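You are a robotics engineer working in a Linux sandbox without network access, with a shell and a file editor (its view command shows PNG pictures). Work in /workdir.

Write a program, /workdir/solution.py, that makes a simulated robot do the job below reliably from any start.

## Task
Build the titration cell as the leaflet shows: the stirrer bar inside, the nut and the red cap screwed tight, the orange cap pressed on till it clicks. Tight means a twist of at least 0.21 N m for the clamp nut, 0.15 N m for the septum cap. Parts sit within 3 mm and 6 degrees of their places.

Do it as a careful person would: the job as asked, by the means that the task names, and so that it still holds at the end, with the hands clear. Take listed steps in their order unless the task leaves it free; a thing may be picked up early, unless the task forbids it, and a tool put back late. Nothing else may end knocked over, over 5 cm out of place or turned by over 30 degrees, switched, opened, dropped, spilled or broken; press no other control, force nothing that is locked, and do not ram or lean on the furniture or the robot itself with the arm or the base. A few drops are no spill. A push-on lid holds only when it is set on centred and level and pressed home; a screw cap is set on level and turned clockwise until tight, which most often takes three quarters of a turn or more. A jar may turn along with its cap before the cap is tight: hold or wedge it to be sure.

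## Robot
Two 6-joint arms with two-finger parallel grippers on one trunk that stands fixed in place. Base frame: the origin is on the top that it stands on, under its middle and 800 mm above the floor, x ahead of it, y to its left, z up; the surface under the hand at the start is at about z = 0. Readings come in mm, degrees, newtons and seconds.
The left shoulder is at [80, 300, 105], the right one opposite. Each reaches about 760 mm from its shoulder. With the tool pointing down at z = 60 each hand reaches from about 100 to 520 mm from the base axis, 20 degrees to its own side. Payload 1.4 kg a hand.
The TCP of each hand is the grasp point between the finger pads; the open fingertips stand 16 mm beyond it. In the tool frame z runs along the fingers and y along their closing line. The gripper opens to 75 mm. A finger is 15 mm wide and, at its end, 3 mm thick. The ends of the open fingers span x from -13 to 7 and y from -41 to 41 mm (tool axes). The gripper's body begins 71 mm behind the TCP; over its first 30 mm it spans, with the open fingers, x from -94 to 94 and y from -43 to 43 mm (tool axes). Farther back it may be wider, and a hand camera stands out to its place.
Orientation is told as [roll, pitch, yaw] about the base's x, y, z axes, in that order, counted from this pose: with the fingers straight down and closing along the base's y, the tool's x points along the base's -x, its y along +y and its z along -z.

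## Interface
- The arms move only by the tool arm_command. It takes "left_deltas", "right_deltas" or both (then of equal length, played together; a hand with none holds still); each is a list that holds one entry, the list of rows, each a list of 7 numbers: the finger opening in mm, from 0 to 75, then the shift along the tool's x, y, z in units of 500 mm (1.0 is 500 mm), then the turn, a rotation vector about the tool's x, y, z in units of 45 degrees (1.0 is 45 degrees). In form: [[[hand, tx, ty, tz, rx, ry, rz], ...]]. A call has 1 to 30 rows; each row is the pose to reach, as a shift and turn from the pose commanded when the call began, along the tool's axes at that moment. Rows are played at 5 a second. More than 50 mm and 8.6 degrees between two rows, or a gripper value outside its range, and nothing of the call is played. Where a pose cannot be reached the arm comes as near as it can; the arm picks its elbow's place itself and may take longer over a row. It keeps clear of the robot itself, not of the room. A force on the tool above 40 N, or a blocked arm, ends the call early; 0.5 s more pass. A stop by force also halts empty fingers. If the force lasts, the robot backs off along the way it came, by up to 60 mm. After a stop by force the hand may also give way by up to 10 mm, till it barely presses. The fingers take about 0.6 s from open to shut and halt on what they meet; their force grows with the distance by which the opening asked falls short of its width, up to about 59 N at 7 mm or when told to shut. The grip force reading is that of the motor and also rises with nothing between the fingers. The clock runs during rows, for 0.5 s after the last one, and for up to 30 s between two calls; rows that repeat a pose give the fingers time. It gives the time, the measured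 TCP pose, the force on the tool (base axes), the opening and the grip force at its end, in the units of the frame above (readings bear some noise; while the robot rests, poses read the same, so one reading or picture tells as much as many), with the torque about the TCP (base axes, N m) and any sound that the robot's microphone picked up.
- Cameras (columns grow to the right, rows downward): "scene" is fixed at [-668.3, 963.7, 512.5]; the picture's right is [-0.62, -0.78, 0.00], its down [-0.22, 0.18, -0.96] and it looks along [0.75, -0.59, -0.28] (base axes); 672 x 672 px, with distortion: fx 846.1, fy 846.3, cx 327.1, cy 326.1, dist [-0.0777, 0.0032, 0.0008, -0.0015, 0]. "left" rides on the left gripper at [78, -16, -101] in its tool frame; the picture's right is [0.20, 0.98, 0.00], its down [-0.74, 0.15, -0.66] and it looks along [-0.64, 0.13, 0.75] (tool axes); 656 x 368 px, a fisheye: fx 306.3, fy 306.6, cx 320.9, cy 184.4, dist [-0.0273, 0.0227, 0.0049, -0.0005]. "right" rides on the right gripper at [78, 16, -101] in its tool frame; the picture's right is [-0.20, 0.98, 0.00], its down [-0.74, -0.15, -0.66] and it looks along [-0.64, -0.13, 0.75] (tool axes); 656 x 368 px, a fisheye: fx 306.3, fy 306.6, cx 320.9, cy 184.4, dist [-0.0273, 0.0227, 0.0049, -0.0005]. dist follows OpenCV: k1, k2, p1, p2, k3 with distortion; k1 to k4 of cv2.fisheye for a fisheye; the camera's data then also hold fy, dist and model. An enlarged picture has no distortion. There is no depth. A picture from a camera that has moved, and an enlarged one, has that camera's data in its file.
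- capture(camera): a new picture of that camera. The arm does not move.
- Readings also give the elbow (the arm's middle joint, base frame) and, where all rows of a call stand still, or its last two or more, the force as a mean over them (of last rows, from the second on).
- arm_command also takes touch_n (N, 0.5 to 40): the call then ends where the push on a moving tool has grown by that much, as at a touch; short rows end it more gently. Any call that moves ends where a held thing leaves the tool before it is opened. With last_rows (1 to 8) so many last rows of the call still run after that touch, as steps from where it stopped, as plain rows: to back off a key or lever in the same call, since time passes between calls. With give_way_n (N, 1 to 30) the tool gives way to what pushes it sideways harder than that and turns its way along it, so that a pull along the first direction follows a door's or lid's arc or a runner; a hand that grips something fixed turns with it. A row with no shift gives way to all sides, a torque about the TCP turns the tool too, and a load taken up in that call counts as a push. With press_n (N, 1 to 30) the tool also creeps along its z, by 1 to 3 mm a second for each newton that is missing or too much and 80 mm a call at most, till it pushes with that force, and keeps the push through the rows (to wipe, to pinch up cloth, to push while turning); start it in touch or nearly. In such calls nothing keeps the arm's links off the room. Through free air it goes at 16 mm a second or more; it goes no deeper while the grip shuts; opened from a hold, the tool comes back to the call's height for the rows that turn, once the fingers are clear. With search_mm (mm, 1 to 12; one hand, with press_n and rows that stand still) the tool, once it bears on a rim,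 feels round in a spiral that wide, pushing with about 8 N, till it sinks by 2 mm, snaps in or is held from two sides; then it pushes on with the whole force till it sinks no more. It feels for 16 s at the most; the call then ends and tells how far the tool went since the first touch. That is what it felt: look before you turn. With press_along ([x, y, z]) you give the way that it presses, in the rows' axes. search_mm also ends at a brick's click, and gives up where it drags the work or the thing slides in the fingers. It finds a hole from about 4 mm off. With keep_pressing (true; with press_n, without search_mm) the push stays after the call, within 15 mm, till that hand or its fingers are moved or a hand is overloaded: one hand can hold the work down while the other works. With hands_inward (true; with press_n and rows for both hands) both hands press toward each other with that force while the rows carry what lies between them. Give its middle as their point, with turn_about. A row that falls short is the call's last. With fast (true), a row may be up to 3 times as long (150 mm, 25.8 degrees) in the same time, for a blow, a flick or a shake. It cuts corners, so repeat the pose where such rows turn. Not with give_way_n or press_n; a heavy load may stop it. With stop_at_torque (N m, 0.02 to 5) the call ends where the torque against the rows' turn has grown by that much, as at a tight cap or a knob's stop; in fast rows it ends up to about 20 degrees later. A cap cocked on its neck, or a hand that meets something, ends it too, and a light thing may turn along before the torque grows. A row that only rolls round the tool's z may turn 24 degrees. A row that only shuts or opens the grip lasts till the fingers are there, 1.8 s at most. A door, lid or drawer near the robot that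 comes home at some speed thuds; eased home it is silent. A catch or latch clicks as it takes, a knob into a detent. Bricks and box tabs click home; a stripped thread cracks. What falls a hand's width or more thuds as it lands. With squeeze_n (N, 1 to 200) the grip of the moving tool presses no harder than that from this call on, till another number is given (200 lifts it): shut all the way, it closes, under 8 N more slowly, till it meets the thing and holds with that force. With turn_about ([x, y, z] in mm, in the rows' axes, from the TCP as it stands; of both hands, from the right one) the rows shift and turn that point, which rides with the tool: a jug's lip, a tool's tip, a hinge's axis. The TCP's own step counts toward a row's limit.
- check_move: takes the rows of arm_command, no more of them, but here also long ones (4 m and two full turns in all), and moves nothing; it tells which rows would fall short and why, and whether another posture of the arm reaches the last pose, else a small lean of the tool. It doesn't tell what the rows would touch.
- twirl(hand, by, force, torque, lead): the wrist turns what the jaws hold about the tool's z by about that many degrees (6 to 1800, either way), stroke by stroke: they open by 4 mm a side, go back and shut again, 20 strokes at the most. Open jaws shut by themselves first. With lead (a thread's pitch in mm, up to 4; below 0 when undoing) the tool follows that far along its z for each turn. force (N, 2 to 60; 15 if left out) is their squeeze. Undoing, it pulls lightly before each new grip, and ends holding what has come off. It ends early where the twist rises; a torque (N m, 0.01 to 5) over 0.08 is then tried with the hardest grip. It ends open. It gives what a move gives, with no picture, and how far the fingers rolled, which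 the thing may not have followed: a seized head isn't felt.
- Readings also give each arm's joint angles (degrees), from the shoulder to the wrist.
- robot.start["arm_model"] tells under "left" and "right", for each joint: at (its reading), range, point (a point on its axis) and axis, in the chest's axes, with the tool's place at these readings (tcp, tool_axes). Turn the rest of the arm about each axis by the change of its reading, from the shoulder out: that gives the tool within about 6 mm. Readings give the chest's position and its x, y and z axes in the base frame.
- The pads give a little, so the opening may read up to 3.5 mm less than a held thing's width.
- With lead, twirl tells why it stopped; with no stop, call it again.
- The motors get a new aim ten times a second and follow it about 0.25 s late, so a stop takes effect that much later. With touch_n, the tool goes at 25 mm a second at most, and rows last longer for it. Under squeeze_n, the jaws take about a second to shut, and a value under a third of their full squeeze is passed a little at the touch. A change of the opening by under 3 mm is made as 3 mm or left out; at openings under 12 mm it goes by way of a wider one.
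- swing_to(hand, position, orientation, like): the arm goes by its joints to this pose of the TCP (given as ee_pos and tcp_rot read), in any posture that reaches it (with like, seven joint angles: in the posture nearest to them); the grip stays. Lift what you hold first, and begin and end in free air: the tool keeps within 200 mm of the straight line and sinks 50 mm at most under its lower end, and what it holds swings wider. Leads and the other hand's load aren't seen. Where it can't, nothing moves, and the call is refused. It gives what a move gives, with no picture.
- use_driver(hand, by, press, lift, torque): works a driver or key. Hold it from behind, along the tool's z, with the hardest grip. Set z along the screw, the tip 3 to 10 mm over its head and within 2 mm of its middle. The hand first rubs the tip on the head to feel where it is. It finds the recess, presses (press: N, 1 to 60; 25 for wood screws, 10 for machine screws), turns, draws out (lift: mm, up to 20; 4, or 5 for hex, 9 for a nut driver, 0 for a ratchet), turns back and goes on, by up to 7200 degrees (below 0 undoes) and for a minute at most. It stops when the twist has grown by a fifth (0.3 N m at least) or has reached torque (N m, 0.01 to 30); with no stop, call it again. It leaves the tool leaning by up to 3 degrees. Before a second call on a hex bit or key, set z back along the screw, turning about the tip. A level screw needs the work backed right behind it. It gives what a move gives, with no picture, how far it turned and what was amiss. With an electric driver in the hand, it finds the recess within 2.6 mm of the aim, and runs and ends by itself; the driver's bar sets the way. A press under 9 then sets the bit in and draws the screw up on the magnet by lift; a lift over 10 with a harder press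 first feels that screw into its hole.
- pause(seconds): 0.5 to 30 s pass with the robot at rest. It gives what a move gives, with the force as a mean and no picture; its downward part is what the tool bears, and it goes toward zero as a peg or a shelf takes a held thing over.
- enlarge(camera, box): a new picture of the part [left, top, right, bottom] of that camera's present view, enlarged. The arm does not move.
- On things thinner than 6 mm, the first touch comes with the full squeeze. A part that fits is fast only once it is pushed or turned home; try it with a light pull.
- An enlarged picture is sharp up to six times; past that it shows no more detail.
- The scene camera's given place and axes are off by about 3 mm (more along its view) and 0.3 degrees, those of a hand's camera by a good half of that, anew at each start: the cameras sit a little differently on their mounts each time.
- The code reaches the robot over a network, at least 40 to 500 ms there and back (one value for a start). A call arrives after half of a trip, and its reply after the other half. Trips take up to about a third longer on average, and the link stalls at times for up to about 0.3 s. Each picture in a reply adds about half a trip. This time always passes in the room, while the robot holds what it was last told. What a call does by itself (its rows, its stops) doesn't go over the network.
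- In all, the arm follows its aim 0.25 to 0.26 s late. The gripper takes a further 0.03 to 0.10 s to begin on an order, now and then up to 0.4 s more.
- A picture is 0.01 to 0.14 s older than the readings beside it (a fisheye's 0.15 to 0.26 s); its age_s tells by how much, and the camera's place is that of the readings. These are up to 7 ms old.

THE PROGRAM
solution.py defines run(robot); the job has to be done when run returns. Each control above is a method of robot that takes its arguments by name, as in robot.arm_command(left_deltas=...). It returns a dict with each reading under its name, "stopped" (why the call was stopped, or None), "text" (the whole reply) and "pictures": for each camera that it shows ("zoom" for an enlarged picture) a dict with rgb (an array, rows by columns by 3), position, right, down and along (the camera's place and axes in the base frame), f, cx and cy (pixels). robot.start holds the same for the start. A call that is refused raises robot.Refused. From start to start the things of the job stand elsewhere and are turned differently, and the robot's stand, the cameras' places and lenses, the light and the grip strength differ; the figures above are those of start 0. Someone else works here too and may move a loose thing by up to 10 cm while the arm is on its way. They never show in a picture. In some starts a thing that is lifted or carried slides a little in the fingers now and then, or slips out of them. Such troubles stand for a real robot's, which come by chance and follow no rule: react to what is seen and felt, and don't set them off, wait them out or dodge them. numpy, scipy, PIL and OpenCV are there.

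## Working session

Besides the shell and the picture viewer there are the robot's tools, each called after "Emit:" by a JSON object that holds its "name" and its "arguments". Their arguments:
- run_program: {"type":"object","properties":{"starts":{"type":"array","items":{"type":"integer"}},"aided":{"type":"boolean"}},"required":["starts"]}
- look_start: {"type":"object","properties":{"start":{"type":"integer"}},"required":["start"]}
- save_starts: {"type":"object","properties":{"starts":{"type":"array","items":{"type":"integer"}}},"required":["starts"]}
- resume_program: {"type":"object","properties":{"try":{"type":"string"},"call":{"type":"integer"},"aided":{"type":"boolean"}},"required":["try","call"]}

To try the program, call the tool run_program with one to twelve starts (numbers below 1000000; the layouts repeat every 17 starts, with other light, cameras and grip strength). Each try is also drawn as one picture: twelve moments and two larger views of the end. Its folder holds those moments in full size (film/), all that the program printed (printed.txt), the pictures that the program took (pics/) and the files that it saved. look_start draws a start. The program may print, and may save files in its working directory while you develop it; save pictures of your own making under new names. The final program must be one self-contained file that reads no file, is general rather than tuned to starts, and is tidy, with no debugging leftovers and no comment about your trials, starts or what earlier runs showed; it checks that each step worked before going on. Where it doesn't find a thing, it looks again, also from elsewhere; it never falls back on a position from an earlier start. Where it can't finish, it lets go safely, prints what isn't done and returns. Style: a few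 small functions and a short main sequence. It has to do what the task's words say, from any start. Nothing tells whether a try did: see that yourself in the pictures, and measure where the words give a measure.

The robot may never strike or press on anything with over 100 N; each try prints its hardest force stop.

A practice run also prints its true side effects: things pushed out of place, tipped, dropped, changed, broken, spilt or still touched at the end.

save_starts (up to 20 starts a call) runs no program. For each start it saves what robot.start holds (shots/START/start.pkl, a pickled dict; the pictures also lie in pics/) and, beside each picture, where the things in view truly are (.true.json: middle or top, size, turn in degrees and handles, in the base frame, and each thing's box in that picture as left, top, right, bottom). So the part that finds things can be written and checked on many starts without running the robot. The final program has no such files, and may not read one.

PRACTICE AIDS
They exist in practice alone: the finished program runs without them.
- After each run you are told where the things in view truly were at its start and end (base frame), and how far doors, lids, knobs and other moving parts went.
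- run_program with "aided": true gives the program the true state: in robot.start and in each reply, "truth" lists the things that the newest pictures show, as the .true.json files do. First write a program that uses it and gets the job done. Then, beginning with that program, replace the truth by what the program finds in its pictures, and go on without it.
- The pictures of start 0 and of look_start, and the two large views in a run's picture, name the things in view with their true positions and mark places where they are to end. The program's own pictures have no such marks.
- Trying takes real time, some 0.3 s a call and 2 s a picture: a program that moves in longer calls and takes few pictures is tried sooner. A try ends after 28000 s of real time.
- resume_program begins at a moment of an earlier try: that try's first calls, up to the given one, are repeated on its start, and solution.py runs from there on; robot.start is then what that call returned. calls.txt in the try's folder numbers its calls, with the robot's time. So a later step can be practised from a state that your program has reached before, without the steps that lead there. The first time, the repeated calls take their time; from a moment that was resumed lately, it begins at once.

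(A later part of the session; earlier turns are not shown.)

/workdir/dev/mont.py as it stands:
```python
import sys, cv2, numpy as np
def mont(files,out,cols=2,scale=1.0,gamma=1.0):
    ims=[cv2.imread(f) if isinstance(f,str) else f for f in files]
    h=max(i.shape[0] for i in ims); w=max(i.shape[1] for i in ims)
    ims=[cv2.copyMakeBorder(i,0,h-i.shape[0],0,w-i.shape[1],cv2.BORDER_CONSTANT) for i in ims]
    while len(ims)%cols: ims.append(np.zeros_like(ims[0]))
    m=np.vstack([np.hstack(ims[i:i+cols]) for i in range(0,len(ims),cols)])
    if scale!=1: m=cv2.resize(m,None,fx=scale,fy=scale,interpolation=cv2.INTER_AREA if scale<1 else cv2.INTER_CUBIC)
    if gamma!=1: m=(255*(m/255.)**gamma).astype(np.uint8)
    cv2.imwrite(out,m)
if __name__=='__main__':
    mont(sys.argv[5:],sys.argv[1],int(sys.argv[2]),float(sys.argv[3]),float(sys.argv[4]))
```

```bash
cd /workdir && cat src/70_rig.py src/60_planning.py
```

```text
# ---------------------------------------------------------------- moving and looking

def line(A, B, mm=25, degrees=6):
    step = gap(A, B)
    count = int(max(norm(step[:3]) / mm, norm(step[3:]) / degrees)) + 1
    return [nudged(A, step * (k + 1) / count) for k in range(count)]


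class Rig:
    """The robot, steered in the frame in which its cameras see the things."""

    def __init__(self, robot):
        self.robot, self.reply, self.world = robot, robot.start, World(robot.start)
        self.aim, self.grip = dict(self.world.read), {side: 75 for side in SIDES}
        self.heard, self.taken_from = "", None
        self.lenses = {side: View(robot.start["pictures"][side], side + " camera") for side in SIDES}

    def rows(self, side, poses):
        R, steps = self.aim[side][:3, :3], [gap(self.aim[side], T) for T in poses]
        rows = [[self.grip[side], *(d[:3] @ R / 500).tolist(), *(d[3:] @ R / 45).tolist()] for d in steps]
        return {side + "_deltas": [rows]}

    def play(self, side, poses, rest=0, **options):
        """Command a hand through poses, given as readings.  True if it was not stopped."""
        poses = [T for A, B in zip([self.aim[side], *poses], poses) for T in line(A, B, 30, 7)]
        poses += (poses or [self.aim[side]])[-1:] * rest
        for k in range(0, len(poses), 30):
            self.reply = self.robot.arm_command(**self.rows(side, poses[k:k + 30]), **options)
            self.aim[side] = poses[k:k + 30][-1]
            self.heard += "".join(row for row in self.reply["text"].splitlines() if row.startswith("heard"))
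            for hand in SIDES:
                self.world.moved(hand, tool_pose(self.reply, hand), self.reply[hand + "_opening"])
            halted = self.reply["stopped"] or "out of reach" in self.reply["text"]
            if halted:
                self.aim[side] = self.world.read[side]
            self.check_hold()
            if halted:
                return False
        return True

    def check_hold(self):
        for side in SIDES:
            for name in self.load(side):
                if self.world.opening[side] < 0.6 * PARTS[name].width - 1:
                    self.world.hand_over(name, None)
                    raise Mishap(f"the {name} slipped out of the fingers")

    def fingers(self, side, opening, **options):
        self.grip[side] = opening
        self.play(side, [], rest=4, **options)
        return self.world.opening[side]

    def shift(self, side, by, mm=10):
        return self.play(side, line(self.aim[side], shifted(self.aim[side], by), mm), rest=1)

    def settle(self, side, goal, tolerance=0.6, point=PAD, tries=5):
        """Bring a hand through free air to a true pose, till one point of it is within tolerance."""
        wanted = self.world.reading_for(side, goal)
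        for k in range(tries):
            self.aim[side] = read = self.world.read[side]
            error = gap(read, wanted)
            if norm(carry(read, point) - carry(wanted, point)) < tolerance and norm(error[3:]) < 1.5 * tolerance:
                break
            if not self.play(side, line(read, nudged(read, error * (0.8 if k else 1)), 10, 3), rest=2):
                return False
        return True

    def load(self, side):
        return [name for name in self.world.things if self.world.parent[name] == side]

    def can_pass(self, side, reads, then):
        """Whether the robot says that a hand gets along a route, and from its end to some true poses."""
        poses = [*reads[::-(len(reads) // 24 + 1)][::-1][1:], *(self.world.reading_for(side, T) for T in then)]
        return "short" not in self.robot.check_move(**self.rows(side, poses))["text"]

    def travel(self, side, goal, then=(), rehearse=True):
        """Take a hand to a true pose, high over everything.  True if it got there."""
        load = [carry(self.world.local[name], PARTS[name].cloud[::12]) for name in self.load(side)]
        self.aim[side] = self.world.read[side]
        for reads in routes(self.world, side, goal, load):
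            if rehearse and not self.can_pass(side, reads, then):
                continue
            if self.play(side, reads[1:], rest=2):
                return True
            got_to = np.argmin([norm(gap(self.world.read[side], read)) for read in reads])
            self.play(side, reads[max(got_to - 3, 0):got_to][::-1], rest=1)
            break
        return False

    def park(self, side, turret=40, roll=-70):
        """Hold a hand high; by default out of the way, with its camera turned to the middle of the bench."""
        link = self.world.links[side]
        read = link.forward(link.raised(turret, roll))[0]
        for rehearse in (True, False):
            if norm(gap(self.world.read[side], read)) > 15:
                if self.travel(side, self.world.true_tool(side, read)[0], rehearse=rehearse):
                    break

    def reach(self, side, goal, then=()):
        """Travel to a pose, if need be with the other hand ever farther out of the way."""
        for turret in (40, 100):
            if self.travel(side, goal, then):
                return True
            self.park(other(side), turret)
        return self.travel(side, goal, then)

    def picture(self, side, points=None):
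        """What a hand's camera sees, enlarged around some points if given."""
        lens = self.lenses[side]
        lens.T = self.world[side + " camera"]
        uv = np.zeros((0, 2)) if points is None else lens.project(points)
        uv = uv[lens.inside(uv, -20)]
        if len(uv):
            half = np.clip(np.ptp(uv, axis=0).max() / 2 + 10, 55, 180)
            middle = np.clip((uv.min(0) + uv.max(0)) / 2, half, lens.size - half)
            frame = np.r_[middle - half, middle + half].astype(int).tolist()
            picture = self.robot.enlarge(camera=side, box=frame)["pictures"]["zoom"]
        else:
            picture = self.robot.capture(camera=side)["pictures"][side]
        view = View(picture, side + " camera")
        view.T, view.cast = lens.T, lens.cast
        return view

    def look(self, side, name, least=SEEN, strict=False):
        """Measure a thing in a new picture; True if it was seen."""
        margin = 0.6 * STAR[:, None] * self.world.reach(name, side + " camera")
        points = np.vstack(carry(self.world[name], PARTS[name].hull) + margin)
        return self.world.measure(self.picture(side, points), name, least, strict)


# ---------------------------------------------------------------- planning

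LEANS = np.array([-70, -60, -45, -25, -12, 0, 8, 16, 22, 28, 34, 40, 46, 52, 60, 70, 80, 130, 145])
BEARINGS = np.arange(0, 360, 10)
FINGER_CLOUDS = {sign: np.vstack([p[p[:, 2] > -12] for p in [skin(solids, 3)]]
                                 + [p[p[:, 2] <= -12] for p in [skin(solids, 10)]])
                 for sign, solids in FINGERS.items()}
PALM_CLOUDS = {side: skin(solids, 14) for side, solids in PALMS.items()}
AIRS = (12, 6, 4)  # by how much the fingers open wider than a part to take it, the less where room is short
SLACK = 8  # and to leave it
ASLANT = 15  # the least tilt at which the stirrer bar is let go, so that it lies down under the electrodes
HOVER = 12  # how high a part is held over the one that takes it before it goes down
ROUTE_LIFTS = [(0, 0), (0, 25), (25, 0), (15, 15), (30, 30), (45, 45), (30, 90), (90, 30), (90, 90)]
SIGHTS = unit([(-0.42, 0, 1), (-0.6, 1.1, 1), (-0.6, -1.1, 1)])  # lines of sight that pass the fingers


class Mishap(Exception):
    """A step went wrong and may be tried anew."""


class Stuck(Exception):
    """A step cannot be done."""


def other(side):
    return "left" if side == "right" else "right"


def hand_cloud(side, opening):
    return np.vstack([FINGER_CLOUDS[sign] + [0, sign * opening / 2, 0] for sign in FINGERS] + [PALM_CLOUDS[side]])


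def arm_cloud(bends):
    """Points around the links beyond the shoulder, for a stack of postures."""
    spine = np.concatenate([np.linspace(bends[:, i], bends[:, i + 1], n, axis=1)[:, skip:]
                            for i, (n, skip) in enumerate(((9, 5), (3, 1), (9, 1), (3, 1), (2, 1)))], 1)
    return (spine[:, :, None] + 40 * STAR).reshape(len(bends), -1, 3)


def robot_cloud(world, side, tools):
    tools = np.reshape(tools, (-1, 4, 4))
    return np.vstack([*carry(tools, hand_cloud(side, 50)), *arm_cloud(world.links[side].solve(tools)[2])])


class Room:
    """The obstacles around the hands: the bench, the robot's columns and the things not in a hand."""

    def __init__(self, world, without=(), extra=(), floor=0):
        self.world, self.floor = world, floor
        clouds = [carry(world[name], PARTS[name].cloud) for name in world.things
                  if name not in without and world.parent[name] not in SIDES]
        self.tree = cKDTree(np.vstack([FIXTURES, *clouds, *extra]))

    def distance(self, points, limit):
        near = self.tree.query(points, distance_upper_bound=limit + 10)[0]
        return np.minimum(near, points[..., 2] + 2 - self.floor)

    def clearance(self, side, tools, cloud, limit):
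        """The free gap around a hand and its arm; it counts for less away from the fingertips."""
        allowance = np.clip((-8 - cloud[:, 2]) / 8, 0, 7)
        hand = (self.distance(carry(tools, cloud), limit) - allowance).min(1)
        arm = self.distance(arm_cloud(self.world.links[side].solve(tools)[2]), limit + 15).min(1) - 15
        return np.minimum(np.minimum(hand, arm), limit)

    def rate(self, side, tools, opening, rise=(0, 0, 0), wanted=6):
        """How well a hand gets into each of the poses along `rise`: 1 is at ease, 0 not at all."""
        score, cloud = np.ones(len(tools)), hand_cloud(side, opening)
        stations = [pose(np.multiply(rise, share)) for share in ((0, 1, 0.25, 0.55) if np.any(rise) else (0,))]
        for station in stations:
            room = self.world.links[side].solve(station @ tools, self.world.flaws[side][:6])[1]
            score = np.minimum(score, (room - 3) / 9)
        for station in stations:
            on = score > 0
            if on.any():
                gaps = self.clearance(side, station @ tools[on], cloud, wanted)
                score[on] = np.minimum(score[on], (gaps / wanted - 0.3) / 0.7)
        return np.maximum(score, 0)


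def grasp(part, lean, bearing, pad=PAD):
    """A tool pose in the part's frame with the part's axis running through the middle of the pads."""
    down = np.array([np.sin(np.radians(lean)), 0, np.cos(np.radians(lean))])
    below = max((corner - pad) @ down for corner in ([7, 0, 15.5], [-4, 0, 15.5]))
    return leaning(part.tips + UP * below if lean < 90 else part.middle, bearing, lean) @ pose(-pad)


def upright(T):
    return T[2, 2] > 0.8


def lying(part):
    return pose(UP * part.width / 2, rot([0, 90, 0])) @ pose(-np.array(part.tips))


def levelled(part, T):
    """The pose of a round part spun about its axis so that its y is level."""
    if not part.round:
        return T
    y = unit(np.cross(UP, T[:3, 2])) if abs(T[2, 2]) < 0.99 else unit(np.cross(T[:3, 2], [1, 0, 0]))
    return pose(T[:3, 3], np.c_[np.cross(y, T[:3, 2]), y, T[:3, 2]])


def grasps(part, pad=PAD):
    return np.array([grasp(part, lean, bearing, pad) for lean in LEANS for bearing in BEARINGS])


def rate_holds(room, side, name, T, tools, air, seated=False):
    """Scores for tool poses that take a part at a pose, or that push it into its seat and leave it."""
    part = PARTS[name]
    scores = room.rate(side, tools, part.width + air, UP * lift_of(name, T), 6 if air >= SLACK else 3)
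    for i in np.flatnonzero(scores) if seated and part.push else ():
        scores[i] *= np.clip(room.world.links[side].most_push(tools[i], T[:3, 3]) / part.push, 0, 1) ** 8
    for snag in room.world.snags[side]:
        scores *= np.clip(0.3 + (((tools - snag) / [1, 1, 1, 120]) ** 2).sum((1, 2)), 0, 1)
    return scores


def in_sight(world, side, name, T, tools):
    """The share of a part at a pose that the hand's camera sees as it comes down to each tool pose."""
    part, eyes = PARTS[name], (tools @ world.local[side + " camera"])[:, :3, 3]
    bodies = [(PARTS[thing].solids, world[thing]) for thing in world.things
              if thing != name and norm((world[thing] - T)[:2, 3]) < PARTS[thing].size + 160]
    points = carry(T, part.tips + circle(3) * part.width / 2)
    return 1 - np.mean([hidden(point, eyes + UP * z, bodies) for point in points for z in (0, 40)], 0)


def rate_grasps(world, name, T, pad, air, seated=False):
    """Scores for all grasps of a part at a pose, by side, lean and bearing."""
    part, tools = PARTS[name], T @ grasps(PARTS[name], pad)
    room = Room(world, [name], [] if part.round else [carry(T, part.cloud)])
    scores = np.array([rate_holds(room, side, name, T, tools, air, seated)
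                       * (1 if seated else 0.3 + 0.7 * in_sight(world, side, name, T, tools)) for side in SIDES])
    return scores.reshape(len(SIDES), len(LEANS), -1) * (1 - 0.004 * abs(LEANS[:, None] - 18))


def middle_best(scores):
    """The best bearing, and of equally good ones the one with the best neighbours."""
    around = sum(0.05 / k * (np.roll(scores, k) + np.roll(scores, -k)) for k in range(1, 9))
    return np.argmax(scores + around * (scores > 0))


def common_grasp(part, pick, place):
    """The best grasp for both ends of a move: its score, side, lean and bearing."""
    if part.round:
        place = place.max(2, keepdims=True)
    both = np.minimum(pick, place) + 0.05 * pick * place
    s, k, _ = np.unravel_index(both.argmax(), both.shape)
    b = middle_best(pick[s, k]) if part.round else both[s, k].argmax()
    return both.max(), list(SIDES)[s], LEANS[k], BEARINGS[b]


def seat_pose(world, name):
    return world[PARTS[name].host] @ pose(PARTS[name].seat)


def lift_of(name, T):
    """How far a part has to rise to be free of the bench, of its holder or of its seat."""
    if T[2, 3] > 55:
        return max(PARTS[name].travel + HOVER, 30)
    return 40 + (50 - T[2, 3] if upright(T) and PARTS[name].foot and T[2, 3] > 3 else 0)


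def free_spots(room, radius, sides):
    """Bare places on the bench that suit the given hands, the handiest first."""
    spots = np.array([(x, y, 12) for x in range(140, 461, 20) for y in range(-440, 441, 20)], float)
    free = room.tree.query(spots)[0] - max(radius, 15)
    cost = sum(abs(norm(spots[:, :2] - (60, 300 * SIDES[side]), axis=1) - 300) ** 2 / 100 for side in sides)
    cost = np.where(free > 25, cost + 4 * np.maximum(80 - free, 0), np.inf)
    for _ in range(2):
        spot = spots[cost.argmin()]
        if np.isfinite(cost.min()):
            yield spot * [1, 1, 0]
        cost[norm(spots - spot, axis=1) < 90] = np.inf


def stopovers(world, name, T, pick, place):
    """Resting poses on the bench to try between a part's place and its seat."""
    part, sides = PARTS[name], [list(SIDES)[scores.max((1, 2)).argmax()] for scores in (pick, place)]
    radius = norm(carry(np.eye(4) if upright(T) else lying(part), part.hull)[:, :2], axis=1).max()
    for spot in free_spots(Room(world, [name]), radius, sides):
        for turn in () if part.foot else (0,) if part.round else (0, 90, 45, 135):
            yield pose(spot) @ spin(turn)
        for turn in () if upright(T) else (0, 90, 180, 270):
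            yield pose(spot) @ spin(turn) @ lying(part)


def plan_move(world, name):
    """How to take a part: the side, the grasp in its frame, the fingers' opening and, if its seat
    cannot be reached with any grasp that gets at it, a pose on the bench where it can be taken anew."""
    part, T = PARTS[name], levelled(PARTS[name], world[name])
    pad = PAD if upright(T) else PAD_END
    place = rate_grasps(world, name, levelled(part, seat_pose(world, name)), pad, SLACK, True)
    if name == BAR:
        place = np.stack([place[:, abs(LEANS - lean) >= ASLANT].max(1) for lean in LEANS], 1)
    for air in AIRS:
        pick = rate_grasps(world, name, T, pad, air)
        if pick.max() > 0.25:
            break
    best, stopover = common_grasp(part, pick, place), None
    for rest in stopovers(world, name, T, pick, place) if best[0] < 0.25 else ():
        there = rate_grasps(world, name, rest, pad, AIRS[0])
        first = common_grasp(part, pick, there)
        score = 0.7 * min(first[0], common_grasp(part, there, place)[0])
        if score > best[0]:
            best, stopover = (score, *first[1:]), rest
        if best[0] > 0.4:
            break
    if best[0] <= 0:
        raise Mishap(f"no way to bring the {name} to its place")
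    return best[1], inv(world[name]) @ T @ grasp(part, *best[2:], pad), part.width + air, stopover


def holding_turn(world, side, name, T, seated):
    """The turn of a part's pose that suits the hand that holds it."""
    part, held = PARTS[name], world.local[name]
    turns = np.array([spin(b) for b in (BEARINGS if part.round else [0])])
    if name == BAR and seated:
        turns = np.array([turn for turn in grasps(part) @ held if angle(turn[:3, 2], UP) > ASLANT - 3])
    scores = rate_holds(Room(world), side, name, T, T @ turns @ inv(held), SLACK if seated else AIRS[0], seated)
    return turns[middle_best(scores)]


def routes(world, side, goal, load=()):
    """Rows of readings that take a hand to a pose, high and clear of everything, the best first."""
    link, room = world.links[side], Room(world)
    other_arm = cKDTree(robot_cloud(world, other(side), world[other(side)]))
    cloud = np.vstack([hand_cloud(side, world.opening[side])[::4], *load])
    ends = link.solve(np.array([world.read[side], world.reading_for(side, goal)]))[0]
    truly = world[side] @ inv(world.read[side]), goal @ inv(world.reading_for(side, goal))

    def raised(q, by):
        q = np.clip(q, link.range[:, 0] + 6, link.range[:, 1] - 6)
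        return np.r_[q[0], link.raised(0, 0)[1:5], q[5]] if by > 50 else q - [0, by, 0, 0, 0, 0]

    def walk(up, down):
        stops = [ends[0], raised(ends[0], up), raised(ends[1], down), ends[1]]
        steps = [np.linspace(a, b, int(np.max(abs(b - a) * [1, 1, 1, 0.7, 0.7, 0.5]) / 4) + 2)[1:]
                 for a, b in zip(stops, stops[1:]) if norm(b - a) > 0]
        reads = np.array([link.forward(q)[0] for q in np.vstack([ends[0], *steps])])
        tools = np.where(np.arange(len(reads))[:, None, None] < len(reads) / 2, *truly) @ reads
        off_axis = norm((carry(reads, link.crank[None])[:, 0] - link.base)[:, :2], axis=1)
        body = np.hstack([carry(tools, cloud), arm_cloud(link.solve(tools)[2])])
        apart = other_arm.query(body, distance_upper_bound=70)[0].min(1).clip(0, 70) - 25
        gaps = np.minimum.reduce([room.clearance(side, tools, cloud, 35), off_axis - 55, apart])
        lacking = max(min(10, gaps[0] - 1, gaps[-1] - 1) - gaps.min(), min(10, apart[0] + 7) - apart.min(), 0)
        moves = np.diff(tools[:, :3, 3], axis=0)
        low = body[1:, :, 2].min(1) < 140
        cost = norm(moves, axis=1).sum() + 4 * norm(moves[low, :2], axis=1).sum() + 3 * (35 - gaps).sum()
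        return lacking, cost, reads

    ways = sorted((walk(*lifts) for lifts in ROUTE_LIFTS), key=lambda way: way[:2])
    return [reads for lacking, _, reads in ways[:4] if lacking < 10]


def viewpoint(world, side, targets, distance, keep_off=(), unlike=(), without=None, bodies=(), floor=0):
    """A pose from which a hand's camera sees the target points, from another side than given eyes."""
    middle, camera = np.mean(targets, 0), world.local[side + " camera"][:3, 3]
    attitudes = [leaning((0, 0, 0), bearing, lean) for lean in range(0, 61, 12) for bearing in range(0, 360, 15)]
    tools, sights, ranges = map(np.array, zip(*itertools.product(attitudes, SIGHTS, (0.8, 1, 1.25, 1.6))))
    rays = np.einsum("nij,nj->ni", tools[:, :3, :3], sights)
    eyes = middle - rays * distance * ranges[:, None]
    tools[:, :3, 3] = eyes - tools[:, :3, :3] @ camera
    score = Room(world, extra=keep_off, floor=floor).rate(side, tools, 75, wanted=55)
    score *= np.exp(-((rays[:, 2] + 0.65) / 0.5) ** 2 - abs(np.log(ranges)) - 0.5 * abs(sights[:, 1]))
    for eye in unlike:
        score *= np.clip(norm(np.cross(rays, unit(middle - eye)), axis=1) + 0.1, 0, 0.95)
    best, choice = 0, None
    for i in np.argsort(-score):
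        if score[i] <= best:
            break
        screens = world.screens(eyes[i], middle, 30, without) + list(bodies)
        score[i] *= (1 - 0.95 * hidden(eyes[i], np.array(targets), screens).mean()) ** 2
        for cloud in keep_off:
            offsets = cloud - eyes[i]
            nearer = offsets @ rays[i] < norm(middle - eyes[i]) - 70
            score[i] *= np.clip(norm(np.cross(offsets[nearer], rays[i]), axis=1).min(initial=50) / 25, 0.1, 1)
        if score[i] > best:
            best, choice = score[i], tools[i]
    return choice
```

```bash
cd /workdir && cat src/55_world.py src/20_solids.py; cat dev/t47.py; cat dev/t48.py
```

```text
# ---------------------------------------------------------------- what is where

FLAWS = np.r_[1.5, 2, 2, 3, 2, 2, [0.7] * 4, 2, 2, 3]  # joint offsets, sag, shift of the base
DRIFT = np.r_[[1.0] * 3, [0.3] * 3]                    # what else changes from posture to posture
SEEN, FOUND, CLEAR = 0.35, 0.42, 0.55                  # shares of a thing's edges that fit a picture


def spread(mm, degrees):
    return np.diag(np.square(np.r_[np.broadcast_to(mm, 3), np.broadcast_to(degrees, 3)]))


class World:
    """A Kalman filter over the arms' flaws, the cameras' mounts and the poses of the things.

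    Each thing and camera is kept relative to its parent: the bench (None), a hand or a thing.
    """

    def __init__(self, start):
        self.links = {side: Linkage(start, side) for side in SIDES}
        self.flaws = {side: np.zeros(len(FLAWS) + 6) for side in SIDES}
        self.read = {side: tool_pose(start, side) for side in SIDES}
        self.opening = {side: start[side + "_opening"] for side in SIDES}
        self.parent, self.local, self.slot, size = {}, {}, {}, 0
        self.snags = {side: [] for side in SIDES}  # tool poses at which something went wrong
        for name in [*SIDES, *(side + " camera" for side in SIDES), *PARTS]:
            self.slot[name] = slice(size, size + (len(FLAWS) + 6 if name in SIDES else 6))
            size = self.slot[name].stop
        self.P = np.zeros((size, size))
        for side, sign in SIDES.items():
            self.P[self.slot[side], self.slot[side]] = np.diag(np.r_[FLAWS, DRIFT] ** 2)
            mount = inv(self.read[side]) @ View(start["pictures"][side]).T
            self.put(side + " camera", pose((77.7, -16.1 * sign, -101), mount[:3, :3]), spread(1, 0.25), side)

    @property
    def things(self):
        return [name for name in PARTS if self.knows(name)]

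    def knows(self, name):
        return name is None or name in SIDES or name in self.local and self.knows(self.parent[name])

    def put(self, name, local, doubt, parent=None):
        slot = self.slot[name]
        self.parent[name], self.local[name] = parent, local
        self.P[slot], self.P[:, slot] = 0, 0
        self.P[slot, slot] = doubt

    def forget(self, name):
        self.local.pop(name, None)

    def loosen(self, name, doubt):
        self.P[self.slot[name], self.slot[name]] += doubt

    def true_tool(self, side, read):
        """Where a hand truly is at a reading, and how that depends on the arm's flaws."""
        link, flaws = self.links[side], self.flaws[side]
        q = link.solve(read)[0][0]
        plain, points, axes = link.forward(q)
        load = np.cross(UP, carry(plain, [-30, 0, -100]) - points)
        bend = np.c_[np.eye(6), np.diag((load * axes).sum(1) / 300)[:, 1:5]]
        T, points, axes = link.forward(q + bend @ flaws[:10])
        T = nudged(shifted(T @ inv(plain) @ read, flaws[10:13]), flaws[13:])
        joints = np.c_[np.radians(np.cross(axes, T[:3, 3] - points)), axes].T
        return T, np.c_[joints @ bend, np.eye(6)[:, :3], np.eye(6)]

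    def reading_for(self, side, T):
        read = T
        for _ in range(4):
            read = read @ inv(self.true_tool(side, read)[0]) @ T
        return read

    def locate(self, name):
        """A pose, and how errors of the state nudge it."""
        J = np.zeros((6, len(self.P)))
        if name is None:
            return np.eye(4), J
        if name in SIDES:
            T, J[:, self.slot[name]] = self.true_tool(name, self.read[name])
            return T, J
        base, J = self.locate(self.parent[name])
        T = base @ self.local[name]
        J = lever(T[:3, 3] - base[:3, 3]) @ J
        J[:, self.slot[name]] += np.kron(np.eye(2), base[:3, :3])
        return T, J

    def __getitem__(self, name):
        return self.locate(name)[0]

    def against(self, name, other):
        """A pose, and how errors of the state nudge it as seen from another."""
        (T, J), (base, K) = self.locate(name), self.locate(other)
        return T, J - lever(T[:3, 3] - base[:3, 3]) @ K

    def hand_over(self, name, parent):
        """From now on the thing moves with another parent."""
        (T, J), base, F = self.against(name, parent), self[parent], np.eye(len(self.P))
        F[self.slot[name]] = np.kron(np.eye(2), base[:3, :3].T) @ J
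        self.parent[name], self.local[name], self.P = parent, inv(base) @ T, F @ self.P @ F.T

    def moved(self, side, read, opening):
        step = gap(self.read[side], read)
        kept = np.exp(-norm(step[:3]) / 300 - norm(step[3:]) / 60)
        drift = slice(self.slot[side].stop - 6, self.slot[side].stop)
        self.flaws[side][-6:] *= kept
        self.P[drift] *= kept
        self.P[:, drift] *= kept
        self.P[drift, drift] += np.diag(DRIFT ** 2) * (1 - kept ** 2)
        self.read[side], self.opening[side] = read, opening

    def learn(self, J, doubt, step, H):
        """Take in a fit that moved a pose by `step`, from a prior `doubt`, with information H."""
        gain = self.P @ J.T
        change = gain @ np.linalg.solve(doubt, step)
        self.P = self.P - gain @ np.linalg.solve(np.eye(6) + H @ doubt, H) @ gain.T
        self.P = (self.P + self.P.T) / 2
        for side in SIDES:
            self.flaws[side] += change[self.slot[side]]
        for name in self.local:
            self.local[name] = nudged(self.local[name], change[self.slot[name]])

    def constrain(self, name, rows, misses, tolerances):
        """Take in that a thing's own pose has to change by `misses` along the given rows."""
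        J, rows = np.eye(len(self.P))[self.slot[name]], rows / np.array(tolerances)[:, None]
        doubt, H = J @ self.P @ J.T, rows.T @ rows
        self.learn(J, doubt, np.linalg.solve(inv(doubt) + H, rows.T @ np.divide(misses, tolerances)), H)

    def arm_bodies(self, side, T):
        fingers = [(FINGERS[sign], T @ pose([0, sign * self.opening[side] / 2, 0])) for sign in FINGERS]
        return [(PALMS[side][:2], T)] + fingers + self.links[side].bodies(T)

    def both_arms(self):
        return [body for side in SIDES for body in self.arm_bodies(side, self[side])]

    def screens(self, eye, target, radius, without=None):
        """The bodies near the line from the eye to a ball around a target."""
        found, ray = [], target - eye
        for name in self.things:
            T = self[name]
            middle = carry(T, PARTS[name].middle)
            share = np.clip((middle - eye) @ ray / (ray @ ray), 0, 1)
            if name != without and norm(eye + share * ray - middle) < PARTS[name].size + share * radius + 5:
                found.append((PARTS[name].solids, T))
        return found

    def reach(self, name, camera):
        """How far across a camera's line of sight a thing may be from where it is expected."""
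        T, J = self.against(name, camera)
        middle = carry(T, PARTS[name].middle)
        ray = unit(middle - self[camera][:3, 3])
        across = (np.eye(3) - np.outer(ray, ray)) @ lever(middle - T[:3, 3])[:3] @ J
        return min(3 * np.sqrt(np.linalg.eigvalsh(across @ self.P @ across.T)[-1]), 80)

    def shows(self, view, name):
        """Set a view up for a thing; returns the share of it that should be in plain sight."""
        part, T = PARTS[name], self[name]
        view.T = self[view.camera]
        view.screens = self.screens(view.eye, carry(T, part.middle), part.size, name) + self.both_arms()
        return view.shown(carry(T, part.cloud[::len(part.cloud) // 100]))

    def match(self, view, name, strict=False, blur=None):
        """Fit a thing to a picture.  Returns how well it fits (0 to 1), and what `learn` takes."""
        self.shows(view, name)
        part, (T, J) = PARTS[name], self.against(name, view.camera)
        middle = carry(T, part.middle)
        ray, doubt, reach = middle - view.eye, J @ self.P @ J.T, self.reach(name, view.camera)
        bias = spread(0.1 + part.size / 600, 0.1 + 6 / part.size)
        bias[:3, :3] += np.outer(ray, ray) * (0.005 + 0.15 / part.size) ** 2
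        doubt = doubt + lever(T[:3, 3] - middle) @ bias @ lever(T[:3, 3] - middle).T
        cell = 0.3 + min(part.size / 40, reach / 8)
        starts = [T] if blur or reach < 2.5 else [T] + seek(view, part.solids, [T], reach + 2, cell)
        best = (0, None)
        for start in starts:
            fitted, H, share = fit(view, part.solids, start, T, doubt, blur or max(1.3, 1.5 * cell), strict)
            step = gap(T, fitted)
            share /= 1 + (step @ np.linalg.solve(doubt, step) / 50) ** 2
            if share > best[0]:
                best = (share, (J, doubt, step, H))
        return best

    def measure(self, view, name, least=SEEN, strict=False):
        """Learn from a picture of a thing, if it shows.  Where it fits badly, the filter may be too sure."""
        (share, lesson), sure = self.match(view, name, strict), self.P.copy()
        if share < CLEAR and (self.parent[name] in SIDES or self.shows(view, name) > 0.6):
            self.unsettle(name)
            second = self.match(view, name, strict)
            if second[0] > max(share + 0.08, FOUND):
                share, lesson = second
            else:
                self.P = sure
        if share > least:
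            self.learn(*lesson)
        return share > least

    def unsettle(self, name):
        """Allow for both hands, and a thing that is not seated, being some millimetres off."""
        if self.parent[name] not in PARTS:
            self.loosen(name, spread(3, 2.5) if self.parent[name] or PARTS[name].round else spread(1.5, 0.7))
        for side in SIDES:
            drift = slice(self.slot[side].stop - 6, self.slot[side].stop)
            self.P[drift, drift] += np.diag(2 * DRIFT) ** 2

# ---------------------------------------------------------------- solids

class Lathe:
    """A solid turned about an upright axis; its (radius, height) profile runs up the outside."""

    def __init__(self, profile, at=(0, 0), clear=False, smooth=()):
        self.profile, self.at, self.clear = np.array(profile, float), np.r_[at, 0.0], clear
        run = unit(np.diff(self.profile, axis=0))
        self.outward = np.c_[run[:, 1], -run[:, 0]]
        self.corners = [i for i, (r, _) in enumerate(self.profile) if r > 0 and i not in smooth]
        self.rough = self.skin(max(2, self.profile[:, 0].max() / 4))

    def edges(self, eye, step):
        """Points, tangents and outward directions of the rims and outlines seen from the eye."""
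        found = []
        for i in self.corners:
            r, z = self.profile[i]
            ring = circle(max(10, int(2 * np.pi * r / step)))
            out = unit(self.outward[max(i - 1, 0):i + 1].sum(0))
            found.append((ring * r + UP * z + self.at, np.cross(UP, ring), ring * out[0] + UP * out[1]))
        e = eye - self.at
        for (r0, z0), (r1, z1) in zip(self.profile, self.profile[1:]):
            if z1 - z0 < max(1.5, 0.7 * step):
                continue
            cosine = (r0 + (r1 - r0) * (e[2] - z0) / (z1 - z0)) / (np.hypot(e[0], e[1]) + 1e-9)
            n = max(1, int((z1 - z0) / step))
            for side in (-1, 1) if abs(cosine) < 1 else ():
                a = np.arctan2(e[1], e[0]) + side * np.arccos(cosine)
                out = np.array([np.cos(a), np.sin(a), 0])
                along = out * (r1 - r0) + UP * (z1 - z0)
                points = self.at + out * r0 + UP * z0 + np.outer((np.arange(n) + 0.5) / n, along)
                found.append((points, np.tile(unit(along), (n, 1)), np.tile(out, (n, 1))))
        return found

    def skin(self, step):
        rings = [ends for a, b in zip(self.profile, self.profile[1:])
                 for ends in np.linspace(a, b, int(norm(b - a) / step) + 2)]
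        return np.vstack([circle(int(2 * np.pi * r / step) + 3) * r + UP * z for r, z in rings]) + self.at

    def hides(self, eye, points):
        if self.clear:
            return np.zeros(len(points), bool)
        e, d = eye - self.at, (points - eye)[:, None]
        (r0, z0), (r1, z1) = self.profile[:-1].T, self.profile[1:].T
        rise = np.where(abs(z1 - z0) < 1e-3, 1e-3, z1 - z0)
        ra, rb = r0 + (r1 - r0) * (e[2] - z0) / rise, (r1 - r0) * d[..., 2] / rise
        a = d[..., 0] ** 2 + d[..., 1] ** 2 - rb ** 2 + 1e-12
        b = e[0] * d[..., 0] + e[1] * d[..., 1] - ra * rb
        square = b ** 2 - a * (e[0] ** 2 + e[1] ** 2 - ra ** 2)
        hit = np.zeros(len(points), bool)
        for side in (-1, 1):
            t = (-b + side * np.sqrt(abs(square))) / a
            share = (e[2] + t * d[..., 2] - z0) / rise
            hit |= ((square > 0) & (t > 0) & (t < 1) & (share >= 0) & (share <= 1)).any(1)
        return hit


class Block:
    """The convex hull of some points."""

    clear = False

    def __init__(self, points):
        hull = ConvexHull(points)
        self.planes = np.unique(hull.equations.round(4), axis=0)
        self.facets = hull.points[hull.simplices]
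        normals, seams = hull.equations[:, :3], []
        for i, k in np.argwhere(hull.neighbors > np.arange(len(normals))[:, None]):
            a, b = np.delete(self.facets[i], k, axis=0)
            n, m, count = normals[i], normals[hull.neighbors[i, k]], int(norm(b - a) + 0.5)
            if n @ m < 0.9999:
                seams += [(a + (b - a) * (j + 0.5) / count, unit(b - a), n, m) for j in range(count)]
        self.seams, self.rough = np.array(seams).swapaxes(0, 1), skin([self], 15)

    def edges(self, eye, step):
        points, along, n, m = self.seams[:, ::max(1, int(step))]
        facing = np.sign([((eye - points) * n).sum(1), ((eye - points) * m).sum(1)]).sum(0)
        seen = (facing == 0) | ((facing > 0) & ((n * m).sum(1) < 0.6))
        return [(points[seen], along[seen], unit(n + m)[seen])]

    def skin(self, step):
        found = []
        for a, b, c in self.facets:
            n = int(max(norm(b - a), norm(c - b), norm(a - c)) / step) + 1
            i, j = np.triu_indices(n + 1)
            found.append(a + np.outer(j - i, b - a) / n + np.outer(i, c - a) / n)
        return np.vstack(found)

    def hides(self, eye, points):
        start = self.planes[:, :3] @ eye + self.planes[:, 3] + 0.15
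        slope = (points - eye) @ self.planes[:, :3].T + 1e-9
        t = -start / slope
        enter, leave = np.where(slope < 0, t, 0).max(1), np.where(slope > 0, t, 1).min(1)
        return np.maximum(enter, 0) < np.minimum(leave, 1)


def box(low, high, rounding=0):
    inner = np.array(list(itertools.product(*zip(np.add(low, rounding), np.subtract(high, rounding)))))
    bulge = unit([d for d in itertools.product(range(3), repeat=3) if any(d)]) * rounding
    return Block(np.vstack([c + bulge * np.sign(c - inner.mean(0)) for c in inner]))


def skin(solids, step):
    """Points on the surface of some solids, about a step apart."""
    points = np.vstack([solid.skin(step) for solid in solids])
    return points[np.unique(np.floor(points / (0.8 * step)), axis=0, return_index=True)[1]]


def corners(points):
    return points[ConvexHull(points).vertices]


def hidden(eye, points, bodies):
    """Which points the bodies, given as (solids, pose), hide from the eye."""
    mask = np.zeros(len(points), bool)
    for solids, T in bodies:
        back = inv(T)
        e, p = carry(back, eye), carry(back, points)
        for solid in solids:
            mask[~mask] = solid.hides(e, p[~mask])
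    return mask

exec(open('/workdir/dev/t46.py').read().split('\nif __name__')[0]); exec(open('/workdir/dev/t44.py').read().split('\nif __name__')[0].split('\n',1)[1])
def two(r,i,name):
    w,v=replay(r,i); part=PARTS[name]; s,les=w.match(v,name); T=nudged(w[name],les[2])
    f=T @ pose(part.mark, rot([180, 0, 0])) @ pose(-part.mark); out=[]
    for way in [T, shifted(f, -UP * carry(f, part.hull)[:, 2].min())]:
        w.put(name,way,spread((4,4,1),3)); out.append(w.match(v,name,True)[0])
    return '%.2f/%.2f'%tuple(out)
for name in ('clamp nut','red cap',CAP,'septum','yellow stopper','green electrode'):
    print(name,*[two(r,i,name) for r,i in inspected(name,'runs/023*')[:7]])
for r,name,n in (('runs/023_start161','red cap',3),('runs/024_start164','clamp nut',3),('runs/024_start163','septum',4),('runs/024_start166','yellow stopper',3),('runs/024_start166','drying tube',3)):
    print('lying',name,*[two(r,i,name) for i in after(r,name,n)])
exec(open('/workdir/dev/t46.py').read().split('\nif __name__')[0])
r='runs/023_start161'; items=[]
for i in (218,220,221,222):
    w,v=replay(r,i); s,les=w.match(v,'red cap'); items.append((v,nudged(w['red cap'],les[2])))
for prof in (((8.2,1.2),(9.4,0)),((8.7,1.2),(10,0))):
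    shape_report(items,[turned(*prof,(12.5, 0), (12.45, 20.5), (12, 21), (3.45, 21))],0.25,(1,1,0,0))
ims=[]
r='runs/024_start166'
for i in after(r,'drying tube',3): ims+=crop(r,i,'drying tube',mm=40,px=300)
ims+=crop('runs/023_start161',218,'red cap',mm=17,px=300)
mont(ims,'/tmp/a.png',4)
```

```bash
cd /workdir && cat dev/lib.py | head -120; cat dev/t46.py; cat dev/t44.py; cat dev/crop.py
```

```text
import glob, json, pickle, sys
sys.path.insert(0,'/workdir/dev')
for _f in sorted(glob.glob('/workdir/src/*.py')):
    exec(compile(open(_f).read(),_f,'exec'))
exec(compile(open('/workdir/dev/devtools.py').read(),'devtools','exec'))
from mont import mont
np.set_printoptions(precision=2,suppress=True,linewidth=160)
def loadpic(stem):
    p=json.load(open(stem+'.json')); p['rgb']=cv2.imread(stem+'.png')[:,:,::-1].copy(); return p
def shape_report(items,solids,blur=0.3,free=(1,1,1,1),minn=15):
    """items: [(view,T)] -> per circle / wall least-squares corrections"""
    acc={}
    for view,T in items:
        eye=carry(inv(T),view.eye); scale=view.scale(T[:3,3]); R=T[:3,:3]
        for si,s in enumerate(solids):
            for gi,(p,al,out) in enumerate(s.edges(eye,max(0.7,3/scale))):
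                P=carry(T,p); uv=view.project(P); keep=view.inside(uv)
                keep[keep]=~hidden(view.eye,carry(T,p+.2*out)[keep],[(solids,T)]+view.screens)
                if keep.sum()<1: continue
                p,al,P,uv,out=p[keep],al[keep],P[keep],uv[keep],out[keep]
                nr=unit(view.project(P+.1*al@R.T)-uv)[:,::-1]*[1,-1]; sg=max(blur*scale,.9)
                off,cl=view.crossings(uv,nr,int(3*sg)+1); pull=cl*np.exp(-.5*(off/sg)**2)
                j=pull.argmax(1); ii=np.arange(len(j)); miss=off[ii,j]; w=pull[ii,j]
                a=np.einsum('nij,nj->ni',view.slopes(P),nr)@R
                if isinstance(s,Lathe):
                    rad=unit((p-s.at)*[1,1,0]); key=(si,'c',*s.profile[s.corners[gi]]) if gi<len(s.corners) else (si,'w',round(float(norm((p-s.at)[:,:2],axis=1).mean()),1),round(float(p[:,2].mean())))
                else: continue
                J=np.c_[(a*rad).sum(1),a[:,2],a[:,0],a[:,1]]*free
                acc.setdefault(key,[]).append(np.c_[J,miss,w])
    for key in sorted(acc):
        A=np.vstack(acc[key]); J,m,w=A[:,:4],A[:,4],A[:,5]
        if len(A)<minn: continue
        x=np.linalg.solve(J.T@(J*w[:,None])+np.eye(4)*30,J.T@(w*m))
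        print(key[0],key[1],'%5.1f %5.1f'%key[2:],'n%5d found %.2f'%(len(A),w.mean()),'dr,dz,dx,dy',x.round(2))
EXTRA={0:{'stirrer bar':(400,-80)},4:{'stirrer bar':(430,-330)},7:{'stirrer bar':(400,-250)},8:{'septum':(400,-380)}}
def true_world(s):
    from lay import layout
    w=World(pickle.load(open(f'/workdir/shots/{s%17}/start.pkl','rb')))
    for t in layout(s).values(): w.put(*truth_pose(t),spread(1,1))
    for n,p in EXTRA.get(s%17,{}).items(): w.put(n,pose([*p,0]),spread(1,1))
    return w
def replay(run,i):
    """world and view of debug picture i"""
    d=pickle.load(open(f'{run}/dbg/{i:03d}.pkl','rb')); w=World(pickle.load(open(f'{run}/start.pkl','rb')))
    w.__dict__.update(d['state']); v=View({**d['lens'],'rgb':cv2.imread(f'{run}/dbg/{i:03d}.png')[:,:,::-1].copy()},d['camera']); v.T=w[v.camera]; v.truth=d['truth']
    return w,v
exec(open('/workdir/dev/crop.py').read().split("if __name__")[0])
import re
def after(run,name,n=4):
    L=open(run+'/log.txt').read().split('\n'); i=[k for k,l in enumerate(L) if l.startswith('refound '+name)][-1 if '161' in run else 0]; out=[]
    for l in L[i-3:]:
        m=re.match(r'  p(\d+) . %s '%name,l)
        if m and int(m[1]) not in out: out.append(int(m[1]))
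    return out[:n]
if __name__=='__main__':
    ims=[]
    for run,name in (('runs/023_start161','red cap'),('runs/024_start164','clamp nut')):
        ids=after(run,name,9); print(ids)
        for i in ids[:2]+ids[4:6]: ims+=crop(run,i,name,mm=22,px=200)
    run='runs/024_start163'
    for i in after(run,'septum',2): ims+=crop(run,i,'septum',mm=16,px=200)
    mont(ims,'/tmp/a.png',8)
exec(open('/workdir/dev/lib.py').read())
import re,collections
def inspected(name,runs='runs/02[03]_*'):
    out=[]
    for r in sorted(glob.glob(runs)):
        if not os.path.exists(r+'/log.txt'): continue
        L=open(r+'/log.txt').read().split('\n')
        for i,l in enumerate(L):
            if l.startswith('inspect '+name):
                k=re.match(r'  p(\d+) . %s (\d\.\d+)'%name,L[i-1])
                if k and float(k[2])>.3: out.append((r,int(k[1])))
    return out
if __name__=='__main__':
  for name in sys.argv[1:]:
    items=[]; sh=[]
    for r,i in inspected(name):
        w,v=replay(r,i); s,les=w.match(v,name,True); items.append((v,nudged(w[name],les[2]))); sh.append(s)
    print(name,np.sort(sh))
    shape_report(items,PARTS[name].solids,0.5,(1,1,0,0))
    if name=='stand':
        ims=[]
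        for v,T in items[:6]:
            pts,uv,nr=v.outline(PARTS[name].solids,T,2); off,cl=v.crossings(uv,nr,3); f=(cl*np.exp(-.5*(off/.9)**2)).max(1); im=v.rgb[:,:,::-1].copy()
            for u,g in zip(uv,f): cv2.circle(im,(int(u[0]),int(u[1])),2,(0,255,0) if g>.4 else (0,0,255),-1)
            ims.append(cv2.resize(im,(440,440)))
        mont(ims,'/tmp/a.png',3)
"""crop.py run out cols half gamma  i:name ... : enlarged crops around the estimated part, with overlay beside"""
exec(open('/workdir/dev/lib.py').read())
def crop(run,i,name,mm=None,px=330,truth=False,gamma=0.7,both=True,at=None):
    w,v=replay(run,i); p=PARTS[name]
    T=w[name]
    sh,les=w.match(v,name)
    if les is not None and sh>0.2: T=nudged(T,les[2])
    c=carry(T,p.middle if at is None else at); uv=v.project(c); h=(mm or p.size*1.35)*v.scale(c); k=px/(2*h)
    M=np.array([[k,0,-k*uv[0]+px/2],[0,k,-k*uv[1]+px/2]])
    im=cv2.warpAffine(v.rgb[:,:,::-1],M,(px,px),flags=cv2.INTER_CUBIC); im=(255*(im/255.)**gamma).astype(np.uint8)
    o=im.copy(); _,q,_=v.outline(p.solids,T,6/k/v.scale(c))
    for u in q@M[:,:2].T+M[:,2]: cv2.circle(o,(int(u[0]*16),int(u[1]*16)),12,(255,0,255),-1,cv2.LINE_AA,4)
    cv2.putText(im,'%d %.2f'%(i,sh),(3,14),0,.5,(0,255,255),1)
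    return [im,o] if both else [o]
if __name__=='__main__':
    run,out,cols=sys.argv[1],sys.argv[2],int(sys.argv[3]); ims=[]
    for a in sys.argv[4:]:
        i,n=a.split(':'); n=[k for k in PARTS if k.startswith(n)][0]; ims+=crop(run,int(i),n)
    mont(ims,out,cols)
```

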